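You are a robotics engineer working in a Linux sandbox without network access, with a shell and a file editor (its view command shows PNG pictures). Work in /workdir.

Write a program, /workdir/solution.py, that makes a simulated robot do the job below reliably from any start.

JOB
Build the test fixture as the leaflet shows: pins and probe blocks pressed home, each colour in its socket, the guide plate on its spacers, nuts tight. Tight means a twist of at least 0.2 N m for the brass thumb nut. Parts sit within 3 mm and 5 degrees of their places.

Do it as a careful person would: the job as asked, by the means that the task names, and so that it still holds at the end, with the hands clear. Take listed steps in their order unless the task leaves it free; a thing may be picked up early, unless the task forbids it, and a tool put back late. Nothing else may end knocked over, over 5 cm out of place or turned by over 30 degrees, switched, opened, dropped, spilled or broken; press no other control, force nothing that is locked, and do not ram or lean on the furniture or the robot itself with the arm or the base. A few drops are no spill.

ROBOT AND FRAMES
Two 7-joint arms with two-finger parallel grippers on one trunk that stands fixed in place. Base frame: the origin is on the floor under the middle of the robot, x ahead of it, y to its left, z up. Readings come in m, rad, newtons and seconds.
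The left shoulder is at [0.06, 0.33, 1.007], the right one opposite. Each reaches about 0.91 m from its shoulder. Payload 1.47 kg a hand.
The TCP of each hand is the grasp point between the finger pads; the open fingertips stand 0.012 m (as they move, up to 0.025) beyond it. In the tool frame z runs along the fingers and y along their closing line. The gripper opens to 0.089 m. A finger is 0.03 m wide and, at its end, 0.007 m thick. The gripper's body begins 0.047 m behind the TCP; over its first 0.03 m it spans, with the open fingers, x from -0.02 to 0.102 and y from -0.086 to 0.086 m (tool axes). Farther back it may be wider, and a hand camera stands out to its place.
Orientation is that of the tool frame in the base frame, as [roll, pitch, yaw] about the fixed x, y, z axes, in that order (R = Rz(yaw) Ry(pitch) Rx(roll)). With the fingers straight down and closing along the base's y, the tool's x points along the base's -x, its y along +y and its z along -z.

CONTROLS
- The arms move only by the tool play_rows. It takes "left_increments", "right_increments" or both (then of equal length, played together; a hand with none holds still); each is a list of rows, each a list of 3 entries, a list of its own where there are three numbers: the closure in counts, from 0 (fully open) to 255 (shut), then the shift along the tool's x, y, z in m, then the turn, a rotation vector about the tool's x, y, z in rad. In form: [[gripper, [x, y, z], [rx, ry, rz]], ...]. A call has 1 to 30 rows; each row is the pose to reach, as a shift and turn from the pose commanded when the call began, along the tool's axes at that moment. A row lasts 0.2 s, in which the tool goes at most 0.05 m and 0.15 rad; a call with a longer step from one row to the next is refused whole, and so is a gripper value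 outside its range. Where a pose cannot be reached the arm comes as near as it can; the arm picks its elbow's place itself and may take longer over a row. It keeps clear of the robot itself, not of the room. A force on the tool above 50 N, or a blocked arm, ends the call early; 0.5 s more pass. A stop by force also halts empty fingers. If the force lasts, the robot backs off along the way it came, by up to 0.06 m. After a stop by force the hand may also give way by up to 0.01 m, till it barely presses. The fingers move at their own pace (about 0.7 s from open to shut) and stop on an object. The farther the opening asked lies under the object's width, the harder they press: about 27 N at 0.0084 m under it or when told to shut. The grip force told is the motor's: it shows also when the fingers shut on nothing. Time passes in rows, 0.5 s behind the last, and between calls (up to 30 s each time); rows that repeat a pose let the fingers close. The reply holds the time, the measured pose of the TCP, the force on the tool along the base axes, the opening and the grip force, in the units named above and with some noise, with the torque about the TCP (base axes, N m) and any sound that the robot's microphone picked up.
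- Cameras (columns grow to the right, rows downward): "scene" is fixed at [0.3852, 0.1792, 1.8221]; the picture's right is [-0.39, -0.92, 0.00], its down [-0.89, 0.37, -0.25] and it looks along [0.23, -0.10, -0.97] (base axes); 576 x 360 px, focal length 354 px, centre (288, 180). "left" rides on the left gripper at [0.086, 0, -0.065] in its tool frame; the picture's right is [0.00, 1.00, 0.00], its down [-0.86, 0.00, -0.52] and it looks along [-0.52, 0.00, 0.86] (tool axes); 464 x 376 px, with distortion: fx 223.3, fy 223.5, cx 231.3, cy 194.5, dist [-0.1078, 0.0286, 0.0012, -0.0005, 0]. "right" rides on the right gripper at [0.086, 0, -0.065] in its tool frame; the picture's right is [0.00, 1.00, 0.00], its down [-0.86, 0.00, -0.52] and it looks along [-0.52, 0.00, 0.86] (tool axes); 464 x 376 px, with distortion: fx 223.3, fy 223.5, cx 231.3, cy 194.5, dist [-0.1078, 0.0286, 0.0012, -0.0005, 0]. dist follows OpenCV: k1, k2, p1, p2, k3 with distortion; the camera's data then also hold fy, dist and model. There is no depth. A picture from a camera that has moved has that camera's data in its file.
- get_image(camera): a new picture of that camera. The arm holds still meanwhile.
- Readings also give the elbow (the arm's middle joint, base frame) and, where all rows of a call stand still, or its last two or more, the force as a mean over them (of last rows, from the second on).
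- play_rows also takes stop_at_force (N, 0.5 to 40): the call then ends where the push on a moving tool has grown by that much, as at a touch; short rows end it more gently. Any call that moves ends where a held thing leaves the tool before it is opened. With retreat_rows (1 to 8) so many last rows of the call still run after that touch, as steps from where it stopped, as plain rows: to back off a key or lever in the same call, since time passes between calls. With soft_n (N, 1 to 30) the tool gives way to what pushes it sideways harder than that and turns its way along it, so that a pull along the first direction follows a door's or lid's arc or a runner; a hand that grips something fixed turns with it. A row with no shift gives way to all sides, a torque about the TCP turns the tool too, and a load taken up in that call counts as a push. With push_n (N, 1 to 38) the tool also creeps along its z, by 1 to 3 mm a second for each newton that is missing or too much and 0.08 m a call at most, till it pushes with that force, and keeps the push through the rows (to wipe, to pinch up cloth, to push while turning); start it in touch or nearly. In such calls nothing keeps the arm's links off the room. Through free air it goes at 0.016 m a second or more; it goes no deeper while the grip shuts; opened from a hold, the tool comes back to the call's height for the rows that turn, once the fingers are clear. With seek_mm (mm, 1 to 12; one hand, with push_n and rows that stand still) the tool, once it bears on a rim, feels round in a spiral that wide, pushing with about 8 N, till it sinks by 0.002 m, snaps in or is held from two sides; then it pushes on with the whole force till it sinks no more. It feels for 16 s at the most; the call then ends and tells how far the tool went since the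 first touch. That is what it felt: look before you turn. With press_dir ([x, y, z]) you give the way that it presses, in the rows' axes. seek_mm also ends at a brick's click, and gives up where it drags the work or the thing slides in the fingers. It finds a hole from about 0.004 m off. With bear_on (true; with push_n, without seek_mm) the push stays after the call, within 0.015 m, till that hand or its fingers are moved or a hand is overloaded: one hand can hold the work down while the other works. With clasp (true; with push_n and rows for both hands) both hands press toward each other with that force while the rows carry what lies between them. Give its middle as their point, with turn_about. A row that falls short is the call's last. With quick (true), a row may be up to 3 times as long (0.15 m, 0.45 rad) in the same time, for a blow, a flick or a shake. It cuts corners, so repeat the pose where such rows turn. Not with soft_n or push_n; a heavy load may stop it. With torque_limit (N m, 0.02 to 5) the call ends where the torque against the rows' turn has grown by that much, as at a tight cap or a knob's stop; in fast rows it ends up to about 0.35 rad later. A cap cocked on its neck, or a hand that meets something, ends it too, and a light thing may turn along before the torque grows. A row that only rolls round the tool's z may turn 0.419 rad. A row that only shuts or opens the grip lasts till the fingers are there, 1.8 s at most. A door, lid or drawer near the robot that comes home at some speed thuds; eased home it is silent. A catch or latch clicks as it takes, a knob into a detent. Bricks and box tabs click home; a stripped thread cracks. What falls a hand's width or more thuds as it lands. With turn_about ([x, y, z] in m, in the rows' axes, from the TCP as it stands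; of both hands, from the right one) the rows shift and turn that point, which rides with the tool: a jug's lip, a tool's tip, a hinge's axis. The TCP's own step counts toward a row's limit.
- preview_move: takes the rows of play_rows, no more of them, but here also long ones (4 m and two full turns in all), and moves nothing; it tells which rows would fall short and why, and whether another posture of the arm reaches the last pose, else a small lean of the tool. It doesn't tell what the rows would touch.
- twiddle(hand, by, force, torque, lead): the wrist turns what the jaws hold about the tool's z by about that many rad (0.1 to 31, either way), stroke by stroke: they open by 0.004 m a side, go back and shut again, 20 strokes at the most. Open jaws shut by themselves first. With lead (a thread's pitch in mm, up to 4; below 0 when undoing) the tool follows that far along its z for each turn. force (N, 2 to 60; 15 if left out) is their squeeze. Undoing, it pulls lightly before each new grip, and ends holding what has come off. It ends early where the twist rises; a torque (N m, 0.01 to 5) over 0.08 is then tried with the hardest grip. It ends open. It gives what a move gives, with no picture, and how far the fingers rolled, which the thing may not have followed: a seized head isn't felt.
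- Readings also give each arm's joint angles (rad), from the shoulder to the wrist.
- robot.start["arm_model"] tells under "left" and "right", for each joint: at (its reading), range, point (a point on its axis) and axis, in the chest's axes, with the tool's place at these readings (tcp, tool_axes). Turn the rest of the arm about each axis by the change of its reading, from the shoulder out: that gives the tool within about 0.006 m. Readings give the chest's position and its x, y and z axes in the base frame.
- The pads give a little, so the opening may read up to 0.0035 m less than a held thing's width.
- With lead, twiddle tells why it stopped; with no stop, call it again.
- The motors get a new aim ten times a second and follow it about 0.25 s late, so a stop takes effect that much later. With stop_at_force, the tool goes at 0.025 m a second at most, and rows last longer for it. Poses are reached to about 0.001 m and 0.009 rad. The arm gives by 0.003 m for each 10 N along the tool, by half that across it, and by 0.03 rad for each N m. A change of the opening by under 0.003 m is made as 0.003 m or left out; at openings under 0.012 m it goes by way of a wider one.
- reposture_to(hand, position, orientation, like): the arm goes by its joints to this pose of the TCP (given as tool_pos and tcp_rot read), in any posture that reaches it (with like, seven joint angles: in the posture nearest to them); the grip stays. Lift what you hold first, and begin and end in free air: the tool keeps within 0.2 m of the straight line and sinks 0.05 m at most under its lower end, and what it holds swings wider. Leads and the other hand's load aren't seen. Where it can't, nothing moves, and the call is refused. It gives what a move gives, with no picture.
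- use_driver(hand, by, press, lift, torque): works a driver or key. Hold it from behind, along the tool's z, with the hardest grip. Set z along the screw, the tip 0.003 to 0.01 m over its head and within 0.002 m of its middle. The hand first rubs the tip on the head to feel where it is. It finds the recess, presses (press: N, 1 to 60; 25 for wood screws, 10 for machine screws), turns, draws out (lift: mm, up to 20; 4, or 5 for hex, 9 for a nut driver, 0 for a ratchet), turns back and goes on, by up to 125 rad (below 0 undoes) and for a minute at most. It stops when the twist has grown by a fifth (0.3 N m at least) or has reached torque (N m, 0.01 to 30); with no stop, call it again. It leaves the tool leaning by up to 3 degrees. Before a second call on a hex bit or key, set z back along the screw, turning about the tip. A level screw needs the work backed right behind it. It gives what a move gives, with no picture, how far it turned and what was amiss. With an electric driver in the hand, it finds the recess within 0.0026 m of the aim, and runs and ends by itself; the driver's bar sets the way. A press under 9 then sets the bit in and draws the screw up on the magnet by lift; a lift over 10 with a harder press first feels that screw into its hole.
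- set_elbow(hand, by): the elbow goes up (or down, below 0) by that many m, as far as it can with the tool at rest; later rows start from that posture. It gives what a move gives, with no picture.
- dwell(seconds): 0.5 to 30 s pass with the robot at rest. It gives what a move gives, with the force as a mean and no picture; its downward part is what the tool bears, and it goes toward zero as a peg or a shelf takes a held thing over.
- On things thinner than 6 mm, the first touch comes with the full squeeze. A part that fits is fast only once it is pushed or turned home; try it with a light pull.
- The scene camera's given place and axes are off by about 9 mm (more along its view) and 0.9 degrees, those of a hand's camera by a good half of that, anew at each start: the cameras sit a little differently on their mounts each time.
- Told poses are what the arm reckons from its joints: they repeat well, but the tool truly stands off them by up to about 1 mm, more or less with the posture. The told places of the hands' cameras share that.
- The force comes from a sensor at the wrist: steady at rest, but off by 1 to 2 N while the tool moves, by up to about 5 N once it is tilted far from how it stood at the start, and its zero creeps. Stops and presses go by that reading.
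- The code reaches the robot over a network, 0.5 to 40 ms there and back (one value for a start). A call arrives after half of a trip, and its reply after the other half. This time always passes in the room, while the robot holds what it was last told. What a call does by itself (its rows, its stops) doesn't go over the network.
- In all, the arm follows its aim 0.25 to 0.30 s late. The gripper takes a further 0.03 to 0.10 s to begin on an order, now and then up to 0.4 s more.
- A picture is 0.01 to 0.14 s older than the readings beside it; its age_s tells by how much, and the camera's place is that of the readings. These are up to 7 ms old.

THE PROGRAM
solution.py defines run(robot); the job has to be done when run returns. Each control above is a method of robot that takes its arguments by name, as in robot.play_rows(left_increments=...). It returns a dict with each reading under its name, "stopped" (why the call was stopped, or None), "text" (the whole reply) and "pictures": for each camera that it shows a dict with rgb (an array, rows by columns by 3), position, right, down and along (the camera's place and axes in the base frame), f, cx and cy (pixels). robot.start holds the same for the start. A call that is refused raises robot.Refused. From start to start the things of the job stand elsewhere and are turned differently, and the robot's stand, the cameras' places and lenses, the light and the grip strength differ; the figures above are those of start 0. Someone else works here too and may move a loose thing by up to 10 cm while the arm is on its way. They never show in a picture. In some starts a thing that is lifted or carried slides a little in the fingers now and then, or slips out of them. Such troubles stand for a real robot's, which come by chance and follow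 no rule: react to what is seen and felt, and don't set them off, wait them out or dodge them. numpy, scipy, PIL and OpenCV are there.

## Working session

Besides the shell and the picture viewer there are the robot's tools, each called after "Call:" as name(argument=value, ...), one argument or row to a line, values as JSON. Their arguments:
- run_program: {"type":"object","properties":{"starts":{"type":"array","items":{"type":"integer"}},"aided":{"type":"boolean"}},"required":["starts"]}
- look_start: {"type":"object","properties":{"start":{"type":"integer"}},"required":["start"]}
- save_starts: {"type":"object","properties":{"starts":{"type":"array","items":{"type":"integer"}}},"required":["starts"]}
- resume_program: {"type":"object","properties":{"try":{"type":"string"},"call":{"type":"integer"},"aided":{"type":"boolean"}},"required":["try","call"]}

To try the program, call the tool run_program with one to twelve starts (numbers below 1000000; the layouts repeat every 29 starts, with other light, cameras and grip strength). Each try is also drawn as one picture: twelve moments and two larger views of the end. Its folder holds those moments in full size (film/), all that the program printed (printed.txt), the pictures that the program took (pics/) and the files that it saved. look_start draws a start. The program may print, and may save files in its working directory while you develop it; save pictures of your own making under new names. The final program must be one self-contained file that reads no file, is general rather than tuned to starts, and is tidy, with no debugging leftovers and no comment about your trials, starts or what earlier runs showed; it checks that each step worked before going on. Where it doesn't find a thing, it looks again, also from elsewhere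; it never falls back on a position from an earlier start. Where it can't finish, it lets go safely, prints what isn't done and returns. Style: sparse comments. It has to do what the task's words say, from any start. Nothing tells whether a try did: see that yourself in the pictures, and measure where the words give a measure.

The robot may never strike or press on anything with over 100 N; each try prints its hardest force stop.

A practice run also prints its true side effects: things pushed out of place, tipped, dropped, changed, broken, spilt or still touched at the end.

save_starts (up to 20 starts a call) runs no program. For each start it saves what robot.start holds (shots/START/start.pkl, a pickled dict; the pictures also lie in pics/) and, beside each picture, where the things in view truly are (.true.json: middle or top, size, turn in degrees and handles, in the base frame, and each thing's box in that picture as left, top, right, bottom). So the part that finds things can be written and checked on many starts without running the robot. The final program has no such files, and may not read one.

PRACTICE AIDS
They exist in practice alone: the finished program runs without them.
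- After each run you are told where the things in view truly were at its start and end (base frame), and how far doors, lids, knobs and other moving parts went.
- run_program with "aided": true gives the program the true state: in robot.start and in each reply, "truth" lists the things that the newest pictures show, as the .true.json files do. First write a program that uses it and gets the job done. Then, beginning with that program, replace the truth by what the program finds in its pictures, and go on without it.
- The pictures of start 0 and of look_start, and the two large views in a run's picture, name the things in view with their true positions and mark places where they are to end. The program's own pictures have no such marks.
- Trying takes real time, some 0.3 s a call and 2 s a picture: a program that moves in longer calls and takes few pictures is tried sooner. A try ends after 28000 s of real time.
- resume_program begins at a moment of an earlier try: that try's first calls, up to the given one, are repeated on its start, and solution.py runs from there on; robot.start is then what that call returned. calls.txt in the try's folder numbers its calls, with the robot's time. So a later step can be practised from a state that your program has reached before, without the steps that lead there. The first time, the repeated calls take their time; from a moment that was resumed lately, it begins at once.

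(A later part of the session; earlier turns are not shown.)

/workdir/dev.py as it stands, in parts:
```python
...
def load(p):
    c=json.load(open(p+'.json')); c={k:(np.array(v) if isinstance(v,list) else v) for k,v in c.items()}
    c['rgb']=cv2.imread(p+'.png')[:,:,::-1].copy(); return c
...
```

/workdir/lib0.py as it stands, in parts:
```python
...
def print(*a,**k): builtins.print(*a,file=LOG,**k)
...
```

```bash
cd /workdir && cat build.py dv.py dev_tail.py dev_stress.py c1.py p4.py p5.py; ls data runs | head -150
```

```text
import glob,sys
parts=[open(f).read().strip('\n') for f in sorted(glob.glob('/workdir/src/*.py'))]
text='\n\n\n'.join(parts)+'\n'
for extra in sys.argv[1:]: text+='\n\n'+open('/workdir/'+extra).read()
open('/workdir/solution.py','w').write(text)
compile(text,'solution.py','exec'); print(len(text.splitlines()),'lines')
import json,glob,os,pickle,time
for _f in sorted(glob.glob('/workdir/src/[a-z]_*.py')): exec(compile(open(_f).read(),_f,'exec'))
CAM=frame(np.array([0,1.,0]),unit(np.array([-.5164,0,.8564])),np.array([.086,0,-.065]))
def loadpic(p):
    c=json.load(open(p+'.json')); c['rgb']=cv2.imread(p+'.png')[:,:,::-1].copy(); return c
def draw(view,linesets,s=3,crop=None):
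    im=cv2.resize(np.clip(view.rgb,0,255).astype(np.uint8)[:,:,::-1],None,fx=s,fy=s,interpolation=cv2.INTER_CUBIC)
    for k,lines in enumerate(linesets):
        if not len(lines): continue
        e=(view.project(lines.mean(1))+.5+.5j)*s-.5-.5j
        for a in e: cv2.circle(im,(int(a.real*16),int(a.imag*16)),12,[(255,0,255),(0,0,255),(0,255,0),(255,255,0)][k%4],-1,cv2.LINE_AA,4)
    if crop is not None:
        x0,y0,x1,y1=[int(c*s) for c in crop]; P=int(400*s); im=cv2.copyMakeBorder(im,P,P,P,P,0)[y0+P:y1+P,x0+P:x1+P]
    return im
def tile(ims,cols,dst):
    H=max(i.shape[0] for i in ims); W=max(i.shape[1] for i in ims)
    ims=[cv2.copyMakeBorder(i,0,H-i.shape[0],0,W-i.shape[1],0) for i in ims]
    while len(ims)%cols: ims.append(ims[0]*0)
    cv2.imwrite(dst,np.vstack([np.hstack(ims[i:i+cols]) for i in range(0,len(ims),cols)]))
np.set_printoptions(precision=2,suppress=True,linewidth=200)
def unpack(d):
    pic=dict(rgb=d['rgb'],f=d['focal'][0],fy=d['focal'][1],cx=d['centre'].real+.5,cy=d['centre'].imag+.5,dist=d['dist'])
    v=View(pic,d['carrier'],d['mount'],d['fingers'] and Shape(d['fingers'],50)); v.truth=d.get('truth'); v.arm=d.get('arm'); return v
def load_survey(p):
    d=pickle.load(open(p,'rb')); return unpack(d['wide']),[unpack(v) for v in d['views']],d['kit'],d['start']
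def truth_of(wide,views):
    out=[]
    for t in [t for v in [wide]+views for t in (v.truth or [])]:
        if not any(o['name']==t['name'] and np.linalg.norm(np.subtract(o['centre'],t['centre']))<.004 for o in out): out.append(t)
    return out
def dataset(n):
    d=pickle.load(open(f'/workdir/data/{n}.pkl','rb')); return unpack(d['wide']),[unpack(v) for v in d['views']],d['kit'],d['truth'],d['start']
def runviews(run,arm,k=None):
    out=[]
    for p in sorted(glob.glob(f'/workdir/{run}/pics/*_{arm}.json'))[1:][:k]:
        c=loadpic(p[:-5]); out.append(View(c,camera_pose(c)@inverse(CAM),CAM,Shape(finger_prisms(STROKE)+HOUSING[:1],50)))
    return out
def true_kit(n):
    t=[t for t in json.load(open(f'/workdir/shots/{n%29}/pics/000_scene.true.json'))['things'] if 'plate' in t['name']][0]
    return motion(np.r_[np.array(t['centre'][:2])-[.055,.2563],.804])
import pickle as _pickle, time as _time, traceback as _tb
np.set_printoptions(precision=4, suppress=True, linewidth=200)
_LOG = open('log.txt', 'a')
def log(*a):
    print(*a, file=_LOG); _LOG.flush()
class Spy:
    def __init__(s, robot):
        s._r = robot; s.start = robot.start; s.Refused = robot.Refused; s.n = 0; s.truth = robot.start.get('truth'); s.t0 = _time.time(); s.t = 0
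    def __getattr__(s, name):
        f = getattr(s._r, name)
        def call(**kw):
            r = f(**kw); s.n += 1; s.t = r.get('t', s.t)
            if r.get('truth'): s.truth = r['truth']
            short = {k: (len(v) if 'increments' in k else v) for k, v in kw.items()}
            hand = kw.get('hand') or kw.get('camera') or ('left' if 'left_increments' in kw else 'right')
            hand = 'right' if hand == 'scene' else hand
            log(f"  #{s.n} t={s.t:.0f} {name} {short} pos={r.get(hand + '_tool_pos')} op={r.get(hand + '_opening')} F={r.get(hand + '_contact_force')} q={np.round(r.get(hand + '_joint angles', 0), 1).tolist()}", r.get('stopped') or '', r.get('heard') or '')
            return r
        return call
def pack(view, truth=None):
    return dict(rgb=view.rgb.astype(np.uint8), carrier=view.carrier, focal=view.focal, centre=view.centre, dist=view.dist, mount=view.mount,
                fingers=view.fingers and view.fingers.prisms, truth=truth)
def run(robot):
    spy = Spy(robot); scene = Scene(spy)
    P = [t for t in robot.start['truth'] if 'plate' in t['name']][0]
    scene.fixture = scene.tray = motion(np.r_[np.array(P['centre'][:2]) - [.055, .2563], .804]); scene.plate = scene.at(*PLATE_REST)
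    scene.leaflet = scene.at(215, -80, -7) @ motion(0, -LEAFLET_LEAN * Y)
    small = [t for t in robot.start['truth'] if t['name'].split()[-1] in ('pin', 'block', 'spacer', 'nut')]
    scene.loose = [Part('nut', motion(np.array(t['centre']) + [0, 0, .006])) for t in small]
    for arm in sorted(scene.arms, key=lambda a: -a.side * a.pose[1, 3]): scene.park(arm)
    T = scene.terrain(); rnd = np.random.default_rng(1); bad = 0; worst = 0
    def go(arm, pose, tag):
        nonlocal bad, worst
        scene.use(arm); t0 = spy.t
        rows = np.array(arm.route(pose, T)); sp, sw, be, sn = arm.posture(rows)
        ok = arm.travel(pose, T); bad += not ok; worst = max(worst, abs(arm.joints[2]))
        log('>>', tag, arm.name, 'ok' if ok else 'FAILED', f'{spy.t - t0:.0f}s', 'model', np.round(arm.posture(pose), 2), 'q', arm.joints.round(1), f'route: spare {sp.min():.3f} swivel {sw.max():.2f} bend {be.min():.2f} strain {arm.strain(rows).max():.1f}')
    for k, t in enumerate([small[i] for i in rnd.permutation(len(small))][:10]):
        c = np.array(t['centre'])
        _, pose, arm = min([(*a.vantage(c, .14, T, apart=.35), a) for a in scene.arms], key=lambda o: o[0] + 1.5 * o[2].parked)
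        go(arm, pose, 'look')
        for _ in range(200):
            yaw = rnd.uniform(-3.14, 3.14); pose = shifted(leaning(slanted(np.array(rnd.choice([10, 20, 30]) * DEG), np.array(yaw + np.pi)), yaw), c + [0, 0, .07])
            if arm.strain(pose) < 1: go(arm, pose, 'pick'); break
        az = arm.side * -rnd.uniform(60, 90) * DEG
        go(arm, shifted(leaning(slanted(np.array(75 * DEG), np.array(az)), az + np.pi), scene.at(-arm.side * 18, arm.side * 88, 90)[:3, 3]), 'site')
        go(arm, arm.vantage(scene.at(-arm.side * 18, arm.side * 88, 16)[:3, 3], .14, T, apart=.35)[1], 'look')
        if k == 5: arm.unwind(T, None); log('>> unwound', arm.joints)
    print('failed', bad, 'worst q3', worst, 't', spy.t)
from dv import *
import sys
for n in map(int,sys.argv[1:]):
  for arm in('left','right'):
    vs=runviews(f'runs/023_start{n}',arm,10); K=true_kit(n); t0=time.time()
    k=nudged(K,np.r_[.04,-.03,-.004,0,0,.05]); m=CAM
    for c in range(1,5):
        vs[c-1].mount=m
        align(vs[c-1],k,locate(FIXTURE,k,vs[c-1],55 if c==1 else 22,6*(c==1)))
        m,(k,)=calibrate(vs[:c],[(FIXTURE,k)],CAM,spread_of(50 if c==1 else 15,8,0,4))
    e1=(k-K)[:3,3]*1e3; ag=np.array([agreement(FIXTURE,k,[v])[0] for v in vs[:4]])
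    if len(vs)<5: continue
    for v in vs: v.mount=m
    m,(k,t)=calibrate(vs,[(FIXTURE,k),(TRAY,k)],m,spread_of(3,3,0,1))
    print(n,arm[0],e1.round(1),ag,(k-K)[:3,3].round(4)*1e3,twist(k)[2].round(4),(t-k)[:3,3].round(4)*1e3,twist(t)[2].round(4),round(time.time()-t0))
from p5 import *
def go(n):
    f=open(f'data/log{n}.txt','w'); dv.log=lambda *a:print(*a,file=f)
    views,K,tr,B,T,pts=setup(n); t0=time.time()
    parts,unclear=detect(views,pts,T,B,30); rows={}
    for part in parts:
        t,txt=judge(part,tr,K,3)
        if t: t['found']=t.get('found',0)+1
        rows.setdefault(part.name.split()[-1],[]).append(txt[1:])
    pickle.dump([(p.name,p.pose) for p in parts],open(f'data/p{n}.pkl','wb'))
    miss=[(t['name'][:10],((t['centre']-K[:3,3])*1e3).round()[:2].tolist(),[k for k,u in enumerate(unclear) if np.linalg.norm((u-t['centre'])[:2])<.03][:1]) for t in tr if not t.get('found') and t['name'].split()[-1] in('pin','block','spacer','nut')]
    return f"{n} "+' | '.join(k+' '+' '.join(v) for k,v in sorted(rows.items()))+f" | unclear {len(unclear)} missing {miss} time {time.time()-t0:.0f}"
if __name__=='__main__':
    for n in sys.argv[1:]: print(go(int(n)),flush=True)
from dv import *
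import dv,sys
def judge(part,tr,K,tol=1.6):
    cen=carry(part.pose,np.array([[0,0,(part.form.head-part.form.foot)/2]]))[0]
    t=min(tr,key=lambda t:np.linalg.norm(cen-t['centre'])); e=(cen-t['centre'])*1e3
    tilt=np.degrees(np.arccos(part.pose[2,2].clip(-1,1))); ok=np.linalg.norm(e)<15
    dt=tilt-t['tilt'] if not part.form.reversible else abs(90-tilt)-abs(90-t['tilt'])
    bad=(ok and (np.linalg.norm(e)>tol or abs(dt)>5 or part.name.split()[0] not in t['name'])) or (not ok and part.name!='nut')
    return ok and t,f"{part.name[0]}{part.share*100:.0f}"+(f"!({t['name'][:8]} e={e.round()} tilt {tilt:.0f}/{t['tilt']} at {((cen-K[:3,3])*1e3).round()[:2]})" if bad else '')
def setup(n):
    wide,views,K,tr,st=dataset(n)
    L=next(r for v in views[::-1] if (r:=read_leaflet(v,K)))[0]
    c,clear=find_clutter([wide]+views,K,L)
    B=[(FIXTURE,K),(TRAY,K),(PLATE,K@motion(np.array(PLATE_REST)*MM)),(LEAFLET,L)]; T=Terrain(K,B)
    pts=np.c_[np.argwhere(clear)*CELL+T.origin,np.zeros(int(clear.sum()))]; d=pts-K[:3,3]; pts=pts[(d[:,0]<.28)&(abs(d[:,1])<.52)]
    pts[:,2]=T.height(pts,-20)+10*MM; pts=pts[T.height(pts,8)<K[2,3]+.06]
    return views,K,tr,B,T,pts
def go(n):
    f=open(f'data/log{n}.txt','w'); dv.log=lambda *a:print(*a,file=f)
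    views,K,tr,B,T,pts=setup(n); t0=time.time(); out=[]; ims=[]
    for t,es in pickle.load(open(f'data/{n}.pkl','rb'))['close']:
        vs=[unpack(e) for e in es]; c=np.array(t['centre']); dv.log('==',t)
        parts,unclear=detect(vs,pts[np.linalg.norm((pts-c)[:,:2],axis=1)<.04],T,B)
        js=[judge(p,tr,K) for p in parts]
        out.append(' '.join(j[1] for j in js)+'?'*len(unclear)+('' if any(j[0] and j[0]['centre']==t['centre'] for j in js) else ' MISSING '+t['name']))
        for v in vs:
            p=v.project(c); ims.append(draw(v,[carry(q.pose,v.outline(q.shape,q.pose)) for q in parts],1.5,(p.real-50,p.imag-50,p.real+50,p.imag+50))[:150,:150].copy())
    tile(ims,12,f'v/c{n}.png')
    return f'{n} '+' | '.join(out)+f'  {time.time()-t0:.0f}s'
if __name__=='__main__':
    for n in sys.argv[1:]: print(go(int(n)),flush=True)
data:
0.pkl
1.pkl
10.pkl
11.pkl
12.pkl
13.pkl
14.pkl
15.pkl
16.pkl
19.pkl
2.pkl
20.pkl
25.pkl
3.pkl
4.pkl
5.pkl
6.pkl
7.pkl
8.pkl
9.pkl
log12.txt
log13.txt
log14.txt
log15.txt
log16.txt
log19.txt
log20.txt
log25.txt
log3.txt
log9.txt
p12.pkl
p13.pkl
p14.pkl
p15.pkl
p16.pkl
p19.pkl
p20.pkl
p25.pkl
p3.pkl
p9.pkl

runs:
003_start19
004_start13
005_start1
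005_start13
006_start13
007_start13
008_start10
009_start10
010_start10
011_start10
012_start10
013_start10
014_start10
015_start10
016_start10
017_start10
018_start10
019_start0
020_start0
021_start0
021_start1
021_start10
021_start11
021_start2
021_start3
021_start4
021_start5
021_start6
021_start7
021_start8
021_start9
022_start12
022_start13
023_start12
023_start14
023_start15
023_start16
023_start17
023_start18
023_start19
023_start20
023_start25
024_start13
024_start25
```

```bash
cd /workdir && cat dev_survey.py; ls runs/018*/; cat runs/018*/solution.py | tail -90
```

```text
def run(robot):
    spy = Spy(robot); seen = {}
    look = Arm.look
    def spied(arm):
        v = look(arm); v.truth = spy.truth; v.arm = arm.name
        log('   look', arm.name, 'posture', np.round(arm.posture(arm.pose), 2), 'last', arm.last_joint, 'off', arm.off_aim())
        for t in spy.truth: seen[(t['name'], tuple(np.round(t['centre'], 2)))] = t
        return v
    Arm.look = spied
    scene = Scene(spy)
    wide = scene.overview(); wide.truth = robot.start.get('truth'); wide.arm = None
    for t in spy.truth: seen[(t['name'], tuple(np.round(t['centre'], 2)))] = t
    scene.kit = find_deck(wide)
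    views = scene.acquaint(scene.arms[0], True) + scene.acquaint(scene.arms[1], False)
    calibrate([wide], scene.kit, spread_of(.01, .01, .001, .001), 60)
    tr = list(seen.values())
    for y in (-80, -220):
        arm, v = scene.look_at(scene.arms[1:], scene.at(200, y, -20)[:3, 3], 0.33, sight=np.array([0.6, 0, -0.8]))
        scene.register(v); views.append(v)
    r = next((r for v in views[::-1] if (r := read_leaflet(v, scene.kit))), None)
    scene.leaflet = r and r[0]
    scene.clutter, scene.clear = find_clutter([wide] + views, scene.kit, scene.leaflet)
    P = [t for t in tr if 'plate' in t['name']][0]
    scene.plate = scene.at(*PLATE_REST)
    small = [t for t in tr if t['name'].split()[-1] in ('pin', 'block', 'spacer', 'nut')]
    scene.loose = [Part('nut', motion(np.array(t['centre']) + [0, 0, .006])) for t in small]
    blocks = sorted([t for t in small if 'block' in t['name']], key=lambda t: -abs(t['tilt'] - 90))
    targets = [t for t in small if 'pin' in t['name']] + blocks[:2] + [b for b in blocks[2:] if 'blue' in b['name']][:1]
    targets += sorted([t for t in small if 'spacer' in t['name']], key=lambda t: -abs((t['tilt'] + 90) % 180 - 90))[:1]
    close = []
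    for t in sorted(targets, key=lambda t: t['centre'][1]):
        c = np.array(t['centre'])
        arm, a = scene.look_at(scene.arms, c, 0.14, apart=0.35)
        arm, b = scene.look_at([arm], c, 0.14, sight=c - a.eye, apart=0.7)
        log('   close', t['name'], np.linalg.norm(a.eye - c), np.linalg.norm(b.eye - c), angle(unit(a.eye - c), unit(b.eye - c)) / DEG)
        close.append((t, [dict(pack(v, v.truth), arm=v.arm) for v in (a, b)]))
    _pickle.dump(dict(wide=pack(wide, wide.truth), views=[dict(pack(v, v.truth), arm=v.arm) for v in views], kit=scene.kit, close=close, truth=tr, leaflet=r,
                      start={k: v for k, v in robot.start.items() if k != 'pictures'}), open('survey.pkl', 'wb'))
    print('kit err', np.round((scene.kit[:3, 3] - np.r_[np.array(P['centre'][:2]) - [.055, .2563], .804]) * 1e3, 1), 'bias', np.round(scene.arms[1].bias * 1e3, 1), r and ''.join(c[0] for c in r[1]), 't', round(spy.t), 'real', round(_time.time() - spy.t0))
calls.txt
film
film.png
log.txt
pics
printed.txt
solution.py
import sys; sys.path.insert(0,'/workdir')
from exp2 import *
def txt(b): print('   ', b.r['left_wrist_torque'],b.r['left_joint angles'][6],b.r['left_tcp_rot'])
def rows(b,h,poses,**kw):
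    p0,R0=pose(b.r,h)
    b.call('play_rows',h,**{h+'_increments':[[g,list(R0.T@(p-p0)),list(Rot.from_matrix(R0.T@R).as_rotvec())] for g,p,R in poses]},**kw)
def screw(b,h,c,R0,off,half,step):
    z=c[2]; a=0
    def at(g,a,z):
        Q=turn(-Z*a); return g,np.r_[c[:2],z]-Q@off,Q@R0
    op=counts(.033)
    def span(a,b_): return np.linspace(a,b_,int(abs(a-b_)/step)+2)[1:]
    b.still(h,op)
    for i in range(30):
        rows(b,h,[at(op,x,z) for x in span(a,-half)]); a=-half
        b.still(h,255); txt(b)
        rows(b,h,[at(255,x,z-(x+half)*.0002) for x in span(-half,half)],torque_limit=.2); txt(b)
        st=b.r['stopped']
        Q=pose(b.r,h)[1]@R0.T; a=-np.arctan2(Q[1,0],Q[0,0]); z-=(a+half)*.0002
        if st:
            pass
        b.still(h,op)
        if i%3==0 or st: tr(b,'stroke',h,'brass')
        if st: break
def run(robot):
    b=B(robot); h='left'
    for src,stud,t,az,half,step in(([.426,.212],[.057,-.092],18,-37,.95,.14),):
        b.g[h]=counts(.04)
        a=np.radians(t); ca,sa=np.cos(a),np.sin(a); d=dirv(az)
        R=frame(d*ca+Z*sa,d*sa-Z*ca)
        c=np.r_[src,.766]; k=.0235
        Rp=rot('z',-az+80)@R
        travel(b,h,c-Rp[:,2]*k+Z*.03,Rp,.8 if t==0 else .93)
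        b.move(h,c-Rp[:,2]*k); b.still(h,255); b.pic(h)
        if b.r['left_opening']<.01: return
        off=R[:,2]*k
        travel(b,h,F+np.r_[stud,.069]-off,R,.92); tr(b,'over',h,'brass')
        b.still(h,n=2,push_n=5,seek_mm=3,press_dir=list(-R[2])); txt(b); tr(b,'down',h,'brass')
        screw(b,h,pose(b.r,h)[0]+off,R,off,half,step)
        print([t for t in b.last['truth'] if 'fixture' in t['name']])
        b.call('twiddle',h,hand=h,by=1,lead=1.25,torque=.3); txt(b); tr(b,'tw',h,'brass')
        b.call('twiddle',h,hand=h,by=1,lead=1.25,torque=.3); txt(b); tr(b,'tw',h,'brass')
```

View /workdir/start0/pics/000_scene.png

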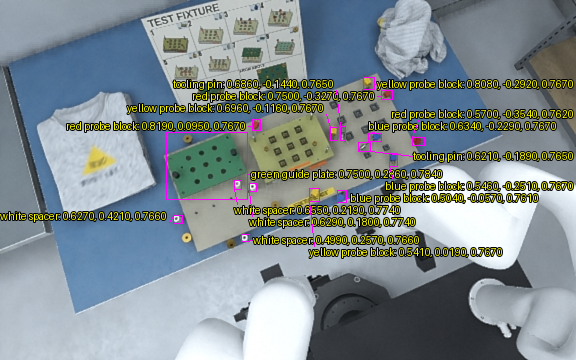

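```bash
cd /workdir && cat runs/010_start10/solution.py | tail -70; cat runs/010_start10/log.txt | cut -c1-260 | tail -50
```

```text
import sys; sys.path.insert(0,'/workdir')
from lib0 import *
Z=np.array([0,0,1.])
def dirv(a): return np.array([np.cos(np.radians(a)),np.sin(np.radians(a)),0])
def frame(x,z): return np.c_[x,np.cross(z,x),z]
def tr(b,tag,h='right',name=''):
    b.pic(h)
    print('   >>',tag,[(t['centre'],t['yaw'],t['tilt'],t['foot_top_z']) for t in b.last['truth'] if t['centre'][2]>.79 and t['name'].startswith(name)])
def near(b,name,p):
    t=min([t for t in b.last['truth'] if t['name'].startswith(name)],key=lambda t:np.linalg.norm(np.array(t['centre'][:2])-p[:2])); return np.array(t['centre']),t['yaw']
def run(robot):
    b=B(robot); h='right'
    F=np.array([.595,-.0235,.804]); b.pic('scene')
    a=np.radians(20); ca,sa=np.cos(a),np.sin(a)
    b.g[h]=255; off=np.array([-.0002,0,.024])
    d=dirv(70); R2=frame(Z*ca+d*sa,d*ca-Z*sa)
    tgt=F+[-.02,-.07,.01+.007]
    travel(b,h,tgt+Z*.05-R2@off,R2,.92); tr(b,'over')
    b.move(h,tgt+Z*.016-R2@off,R2); tr(b,'near')
    b.still(h,n=3,push_n=20,seek_mm=4,press_dir=list(R2.T@-Z)); tr(b,'seek')
    b.still(h,n=5,push_n=35,press_dir=list(R2.T@-Z)); tr(b,'push')
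    b.still(h,counts(.026)); b.rel(h,Z*.08); tr(b,'released')
    b.pic('scene'); c,yaw=near(b,'red',np.array([.45,-.32])); u=dirv(yaw+180); print(c,yaw)
    R=frame(u*ca-Z*sa,-Z*ca-u*sa); b.g[h]=counts(.032)
    p=c-R@np.array([0,0,.0245])-Z*.002
    travel(b,h,p+Z*.05,R,.92); b.pic(h)
    b.move(h,p+Z*.005); b.move(h,p-Z*.006,stop_at_force=4); b.rel(h,Z*.002); b.still(h,255); b.pic(h)
    off=R.T@(c-pose(b.r,h)[0]); print('off',off)
    b.rel(h,Z*.13); tr(b,'lifted',name='red')
    d=dirv(80); R2=frame(Z*ca+d*sa,d*ca-Z*sa)
    tgt=F+[.018,-.088,.0195]
    travel(b,h,tgt+Z*.03-R2@off,R2,.92); tr(b,'over',name='red')
    b.move(h,tgt+Z*.006-R2@off,R2); b.rel(h,-Z*.012,stop_at_force=3); tr(b,'down',name='red')
    b.still(h,counts(.028)); tr(b,'open',name='red'); b.rel(h,Z*.07); tr(b,'released',name='red')
    R3=rot('z',-10)@FAR
    travel(b,h,tgt+Z*.07,R3,.9); tr(b,'above',name='red')
    tgt,_=near(b,'red',tgt)
    b.move(h,tgt+Z*(.0245-.008),R3); b.pic(h); b.still(h,255); tr(b,'regrasp',name='red')
    off=R3.T@(tgt-pose(b.r,h)[0])
    b.rel(h,Z*.04)
    tgt=F+[.04,0,.0195]
    b.move(h,tgt+Z*.04-FAR@off,FAR); b.pic(h)
    b.move(h,tgt+Z*.012-FAR@off,FAR); tr(b,'near',name='red')
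    b.still(h,n=3,push_n=20,seek_mm=4); tr(b,'seek',name='red')
    b.still(h,n=5,push_n=35); tr(b,'push',name='red')
    b.still(h,counts(.028)); b.rel(h,Z*.08); tr(b,'released')
play_ t=16.1 r p=[0.567, -0.1141, 0.8794] F=[-0.6, 1.4, -1.7] op=0.0139  
   err [-0.0003  0.0005  0.    ] q [ 0.1  0.3  0.   2.2  1.7  1.  -2.6] spin -2.5
   >> over [([0.575, -0.093, 0.876], -117.0, 4, [0.852, 0.899])]
play_ t=16.9 r p=[0.5678, -0.1147, 0.8452] F=[-0.5, 1.8, -2.0] op=0.0139  
   >> near [([0.576, -0.094, 0.842], -120.0, 1, [0.819, 0.865])]
play_ t=28.3 r p=[0.5669, -0.1118, 0.8232] F=[-1.9, 1.8, 0.4] op=0.0139 stopped in row 3 (right hand): it sank and bears again, or is held from two side {'the right tool went since the first touch': [-0.0012, 0.0027, -0.0168], 'heard': 'snap'}
   >> seek [([0.575, -0.091, 0.829], -117.0, 2, [0.806, 0.852])]
play_ t=29.9 r p=[0.5671, -0.1123, 0.8224] F=[-17.5, -10.0, 32.7] op=0.0139  
   >> push [([0.575, -0.091, 0.829], -116.0, 4, [0.805, 0.852])]
play_ t=31.6 r p=[0.5693, -0.1137, 0.823] F=[3.1, 1.2, -1.2] op=0.0252  
play_ t=32.6 r p=[0.5681, -0.1063, 0.8863] F=[-0.6, 2.0, -1.9] op=0.0259  
   >> released [([0.573, -0.091, 0.829], -116.0, 4, [0.805, 0.852])]
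[ 0.452 -0.33   0.767] 175.0
play_ t=37.2 r p=[0.4605, -0.3308, 0.8386] F=[-0.3, -0.9, 0.1] op=0.0319  
   err [ 0.0002 -0.0001  0.0006] q [ 0.1  0.2 -0.1  2.1  0.1  1.1  0. ] spin 0.1
play_ t=38.1 r p=[0.4604, -0.3301, 0.7919] F=[-0.3, -0.3, -0.6] op=0.0319  
play_ t=39.3 r p=[0.4603, -0.3305, 0.7864] F=[-0.7, 0.2, 0.1] op=0.0319 stopped in row 1 (right hand): the force on the tool changed by as much as was a 
play_ t=40.0 r p=[0.4601, -0.3305, 0.7886] F=[0.0, -0.4, -0.3] op=0.0319  
play_ t=41.1 r p=[0.46, -0.3305, 0.7886] F=[-0.2, -0.3, -0.3] op=0.018  
off [-0.00014225  0.00019915  0.02303801]
play_ t=42.6 r p=[0.4595, -0.331, 0.9183] F=[-0.4, -0.1, -0.4] op=0.018  
   >> lifted [([0.451, -0.331, 0.897], -126.0, 90, [0.888, 0.906])]
play_ t=47.0 r p=[0.6104, -0.1323, 0.862] F=[-0.5, 1.6, -1.9] op=0.018  
   err [0.0013 0.0004 0.0005] q [-0.2  0.6  0.2  1.9  1.4  1.1 -2.6] spin -2.5
   >> over [([0.614, -0.111, 0.854], -98.0, 7, [0.833, 0.874])]
play_ t=47.8 r p=[0.6086, -0.1333, 0.8375] F=[-1.0, 1.7, -1.9] op=0.018  
play_ t=48.9 r p=[0.6083, -0.133, 0.8316] F=[-1.3, 1.1, -0.9] op=0.018 stopped in row 1 (right hand): the force on the tool changed by as much as was a 
   >> down [([0.612, -0.112, 0.824], -100.0, 1, [0.804, 0.843])]
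play_ t=49.8 r p=[0.6082, -0.133, 0.8316] F=[-1.0, 1.0, -1.5] op=0.0281  
   >> open [([0.613, -0.112, 0.824], -100.0, 0, [0.804, 0.843])]
play_ t=50.8 r p=[0.608, -0.1329, 0.9012] F=[-0.7, 1.4, -1.7] op=0.0281  
   >> released [([0.613, -0.112, 0.824], -100.0, 0, [0.804, 0.843])]
play_ t=54.5 r p=[0.6136, -0.1121, 0.8947] F=[0.7, 0.5, -0.5] op=0.0281  
   err [ 0.0006 -0.0006  0.0012] q [ 0.6  0.5 -0.2  1.6  0.1  1.1  0.5] spin 0.6
   >> above [([0.613, -0.112, 0.824], -100.0, 0, [0.804, 0.843])]
play_ t=55.5 r p=[0.6128, -0.1112, 0.8402] F=[0.1, -0.3, 0.2] op=0.0281  
play_ t=56.5 r p=[0.6126, -0.1113, 0.8399] F=[0.1, -0.1, -0.3] op=0.018  
   >> regrasp [([0.612, -0.112, 0.824], -99.0, 0, [0.804, 0.844])]
play_ t=57.4 r p=[0.6124, -0.1115, 0.8794] F=[0.2, 0.1, -1.0] op=0.018  
play_ t=58.5 r p=[0.6349, -0.0226, 0.8797] F=[0.2, 0.1, -0.5] op=0.018  
play_ t=59.4 r p=[0.6351, -0.0231, 0.8512] F=[-0.2, 0.5, -1.0] op=0.018  
   >> near [([0.635, -0.024, 0.835], -89.0, 0, [0.816, 0.855])]
play_ t=67.3 r p=[0.6347, -0.0198, 0.84] F=[1.0, -0.2, 1.0] op=0.018 stopped in row 3 (right hand): it sank and bears again, or is held from two side {'the right tool went since the first touch': [-0.0012, 0.0032, -0.0075], 'heard': 'snap'}
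   >> seek [([0.634, -0.02, 0.824], -90.0, 0, [0.805, 0.844])]
play_ t=68.9 r p=[0.6361, -0.0197, 0.8366] F=[-12.2, -7.4, 29.6] op=0.018  
   >> push [([0.635, -0.02, 0.824], -90.0, 1, [0.805, 0.844])]
play_ t=70.7 r p=[0.6361, -0.0198, 0.8365] F=[0.5, 0.1, -0.7] op=0.0281  
play_ t=71.7 r p=[0.635, -0.0197, 0.8958] F=[0.2, -0.1, -0.5] op=0.0281  
   >> released [([0.635, -0.02, 0.824], -90.0, 1, [0.805, 0.844]), ([0.574, -0.091, 0.829], -116.0, 4, [0.805, 0.852])]
```

```bash
cd /workdir && python3 - <<'E'
import json,numpy as np
for n in (0,5,16,18):
    T=json.load(open(f'shots/{n}/pics/000_scene.true.json'))['things']
    P=[t for t in T if 'plate' in t['name']][0]; F=np.array(P['centre'])-[.055,.2563,0]; F[2]=.804
    print(n,F.round(3),[(t['name'][:9],(((np.array(t['centre'])-F)*1e3).round()).astype(int).tolist(),t.get('tilt')) for t in T])
print(T[0])
E
tail -30 runs/024_start13/log.txt | cut -c1-250; ls runs/010_start10/pics | head -50
```

```text
0 [0.695 0.03  0.804] [('green gui', [55, 256, -20], 0), ('white spa', [-40, 189, -30], 0), ('white spa', [-66, 150, -30], 0), ('white spa', [-196, 227, -38], 0), ('white spa', [-68, 391, -38], 0), ('blue prob', [-191, -87, -43], 80), ('red probe', [124, 65, -37], 90), ('blue prob', [-61, -259, -37], 90), ('yellow pr', [113, -322, -37], 90), ('blue prob', [-149, -281, -37], 90), ('red probe', [55, -357, -37], 90), ('red probe', [-125, -384, -42], 109), ('yellow pr', [-154, -11, -37], 90), ('yellow pr', [1, -146, -37], 90), ('tooling p', [-9, -174, -39], 90), ('tooling p', [-74, -219, -39], 90)]
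5 [ 0.545 -0.17   0.804] [('green gui', [55, 256, -20], 0), ('white spa', [-86, 381, -38], 0), ('white spa', [-84, 234, -30], 0), ('white spa', [-171, 249, -30], 0), ('white spa', [-192, 382, -38], 0), ('blue prob', [144, -211, -37], 50), ('red probe', [-119, -41, -37], 90), ('blue prob', [40, -285, -37], 90), ('yellow pr', [114, 53, -37], 90), ('blue prob', [-140, -187, -37], 90), ('red probe', [-21, -358, -37], 90), ('red probe', [119, -163, -37], 90), ('yellow pr', [106, -53, -37], 90), ('yellow pr', [-141, -292, -37], 90), ('tooling p', [-98, -136, -39], 90), ('tooling p', [-59, -181, -39], 90)]
16 [ 0.645 -0.07   0.804] [('green gui', [55, 256, -20], 0), ('white spa', [-55, 259, -30], 0), ('white spa', [119, 93, -30], 0), ('white spa', [109, 40, -30], 0), ('white spa', [-28, 395, -45], 90), ('blue prob', [118, -380, -43], 79), ('red probe', [-101, -311, -37], 90), ('blue prob', [-112, -42, -37], 90), ('yellow pr', [87, -386, -45], 90), ('blue prob', [-50, -170, -37], 90), ('red probe', [-114, -155, -37], 90), ('red probe', [86, -144, -37], 90), ('yellow pr', [120, -30, -37], 90), ('yellow pr', [-166, -194, -37], 90), ('tooling p', [-74, -245, -39], 90), ('tooling p', [-167, -346, -39], 90)]
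18 [ 0.645 -0.02   0.804] [('green gui', [55, 256, -20], 0), ('white spa', [-196, 122, -38], 0), ('white spa', [-155, 122, -30], 0), ('white spa', [-167, 32, -30], 0), ('white spa', [-169, -62, -30], 0), ('blue prob', [-171, -109, -37], 90), ('red probe', [144, -262, -37], 90), ('blue prob', [-199, -219, -45], 90), ('yellow pr', [49, -154, -37], 90), ('blue prob', [-128, -274, -37], 90), ('red probe', [-107, -71, -37], 90), ('red probe', [156, -115, -34], 0), ('yellow pr', [12, -140, -37], 90), ('yellow pr', [-52, -237, -37], 90), ('tooling p', [-171, -10, -39], 90), ('tooling p', [-197, -289, -47], 90)]
{'name': 'green guide plate', 'centre': [0.7, 0.236, 0.784], 'size': [0.21, 0.14, 0.029], 'yaw': -90.0, 'tilt': 0, 'foot_top_z': [0.77, 0.799], 'box': [209, 51, 293, 134]}
  #47 t=143 play_rows {'right_increments': 9} pos=[0.5635, -0.1585, 0.8939] op=0.0887 F=[-0.2, 0.4, -0.3] q=[-0.0, 0.3, 0.0, 2.3, 1.8, 1.1, 0.6]  
>> site right ok 2s model [0.28 1.79 1.14 0.55] q [-0.   0.3  0.   2.3  1.8  1.1  0.6] route: spare 0.275 swivel 1.79 bend 0.93 strain 0.3
  #48 t=148 play_rows {'right_increments': 24} pos=[0.5149, -0.1554, 0.8729] op=0.0887 F=[0.0, 0.2, -0.3] q=[0.3, 0.1, 0.2, 2.3, -0.6, 0.7, 0.6]  
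>> look right ok 5s model [0.26 0.56 0.7  0.55] q [ 0.3  0.1  0.2  2.3 -0.6  0.7  0.6] route: spare 0.258 swivel 1.79 bend 0.16 strain inf
  #49 t=151 play_rows {'right_increments': 10} pos=[0.4548, -0.4111, 0.83] op=0.0887 F=[0.2, 0.1, -0.2] q=[-0.0, 0.0, -0.1, 2.5, -0.1, 0.7, 0.6]  
>> look right ok 3s model [0.31 0.06 0.66 0.55] q [-0.   0.  -0.1  2.5 -0.1  0.7  0.6] route: spare 0.269 swivel 0.47 bend 0.64 strain 0.0
  #50 t=155 play_rows {'right_increments': 15} pos=[0.4811, -0.4329, 0.8371] op=0.0887 F=[0.2, 0.5, -0.2] q=[-0.1, 0.0, -0.2, 2.5, 0.6, 0.5, 1.6]  
>> pick right ok 4s model [0.32 0.62 0.54 1.57] q [-0.1  0.  -0.2  2.5  0.6  0.5  1.6] route: spare 0.316 swivel 0.62 bend 0.53 strain 0.2
  #51 t=157 play_rows {'right_increments': 10} pos=[0.5634, -0.1584, 0.8941] op=0.0887 F=[0.0, 0.5, -0.5] q=[-0.1, 0.4, 0.0, 2.1, 1.5, 1.3, 0.6]  
>> site right ok 3s model [0.23 1.51 1.3  0.62] q [-0.1  0.4  0.   2.1  1.5  1.3  0.6] route: spare 0.231 swivel 1.51 bend 0.63 strain 0.0
  #52 t=162 play_rows {'right_increments': 19} pos=[0.5237, -0.1486, 0.8794] op=0.0887 F=[0.1, 0.1, -0.2] q=[0.4, 0.2, 0.1, 2.1, -0.3, 0.9, 0.6]  
>> look right ok 4s model [0.22 0.27 0.87 0.63] q [ 0.4  0.2  0.1  2.1 -0.3  0.9  0.6] route: spare 0.215 swivel 1.48 bend 0.59 strain 0.1
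  #53 t=164 play_rows {'right_increments': 9} pos=[0.4342, 0.1607, 0.8368] op=0.0887 F=[0.1, 0.2, 0.0] q=[0.7, 0.6, 0.3, 1.6, -0.3, 1.0, 0.7]  
  #54 t=165 set_elbow {'hand': 'right', 'by': 0.3} pos=[0.434, 0.1607, 0.8365] op=0.0887 F=[0.0, 0.3, -0.4] q=[0.7, 0.6, 0.3, 1.6, -0.3, 1.0, 0.7]  
>> look right ok 3s model [0.11 0.03 0.93 0.6 ] q [ 0.7  0.6  0.3  1.6 -0.3  1.   0.7] route: spare 0.108 swivel 0.24 bend 0.90 strain 0.0
  #55 t=168 play_rows {'right_increments': 12} pos=[0.4672, 0.1729, 0.8444] op=0.0887 F=[-0.1, 0.2, -0.1] q=[0.8, 1.1, 0.4, 0.8, -0.5, 1.6, -0.6]  
  #56 t=169 set_elbow {'hand': 'right', 'by': 0.3} pos=[0.4667, 0.1727, 0.8441] op=0.0887 F=[-0.1, 0.2, -0.2] q=[1.0, 1.1, 0.0, 0.8, -0.2, 1.6, -0.7]  
>> pick right ok 4s model [ 0.01  0.24  1.58 -0.73] q [ 1.   1.1  0.   0.8 -0.2  1.6 -0.7] route: spare 0.010 swivel 0.24 bend 0.98 strain 0.7
  #57 t=176 play_rows {'right_increments': 30} pos=[0.5627, -0.1587, 0.8938] op=0.0887 F=[-0.5, 0.9, -0.8] q=[0.1, 0.5, -0.2, 2.0, 1.4, 1.5, 0.6]  
>> site right ok 7s model [0.2  1.36 1.4  0.66] q [ 0.1  0.5 -0.2  2.   1.4  1.5  0.6] route: spare 0.026 swivel 1.37 bend 0.59 strain 0.1
  #58 t=180 play_rows {'right_increments': 19} pos=[0.5241, -0.1486, 0.8795] op=0.0887 F=[-0.1, 0.2, -0.6] q=[0.6, 0.2, -0.1, 2.1, -0.2, 0.9, 0.6]  
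>> look right ok 4s model [0.22 0.27 0.87 0.63] q [ 0.6  0.2 -0.1  2.1 -0.2  0.9  0.6] route: spare 0.205 swivel 1.33 bend 0.68 strain 0.0
  #59 t=182 play_rows {'right_increments': 7} pos=[0.6344, -0.2142, 0.8294] op=0.0887 F=[0.1, 0.4, -0.4] q=[0.4, 0.5, -0.2, 1.8, 0.2, 0.8, 0.8]  
>> look right ok 2s model [0.14 0.01 0.83 0.91] q [ 0.4  0.5 -0.2  1.8  0.2  0.8  0.8] route: spare 0.143 swivel 0.23 bend 0.81 strain 0.0
  #60 t=185 play_rows {'right_increments': 14} pos=[0.6616, -0.2345, 0.8369] op=0.0887 F=[-0.1, 0.0, -0.4] q=[0.3, 1.1, -0.1, 0.7, -0.3, 1.7, -0.6]  
>> pick right ok 3s model [ 0.01  0.29  1.76 -0.6 ] q [ 0.3  1.1 -0.1  0.7 -0.3  1.7 -0.6] route: spare 0.007 swivel 0.29 bend 0.90 strain 0.9
  #61 t=191 play_rows {'right_increments': 24} pos=[0.5629, -0.1586, 0.8945] op=0.0887 F=[0.0, 0.9, -0.5] q=[-0.2, 0.4, 0.1, 2.2, 1.5, 1.3, 0.6]  
>> site right ok 5s model [0.23 1.52 1.28 0.62] q [-0.2  0.4  0.1  2.2  1.5  1.3  0.6] route: spare 0.015 swivel 1.52 bend 1.05 strain 0.4
  #62 t=195 play_rows {'right_increments': 20} pos=[0.524, -0.1484, 0.8794] op=0.0887 F=[0.0, 0.3, -0.4] q=[0.3, 0.2, 0.2, 2.1, -0.3, 0.9, 0.6]  
>> look right ok 5s model [0.22 0.27 0.87 0.63] q [ 0.3  0.2  0.2  2.1 -0.3  0.9  0.6] route: spare 0.215 swivel 1.50 bend 0.58 strain 0.1
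017_right.json
017_right.png
018_scene.json
018_scene.png
020_right.json
020_right.png
022_right.json
022_right.png
025_right.json
025_right.png
027_right.json
027_right.png
030_right.json
030_right.png
031_scene.json
031_scene.png
033_right.json
033_right.png
039_right.json
039_right.png
041_right.json
041_right.png
044_right.json
044_right.png
047_right.json
047_right.png
049_right.json
049_right.png
051_right.json
051_right.png
054_right.json
054_right.png
056_right.json
056_right.png
058_right.json
058_right.png
061_right.json
061_right.png
063_right.json
063_right.png
066_right.json
066_right.png
068_right.json
068_right.png
071_right.json
071_right.png
```

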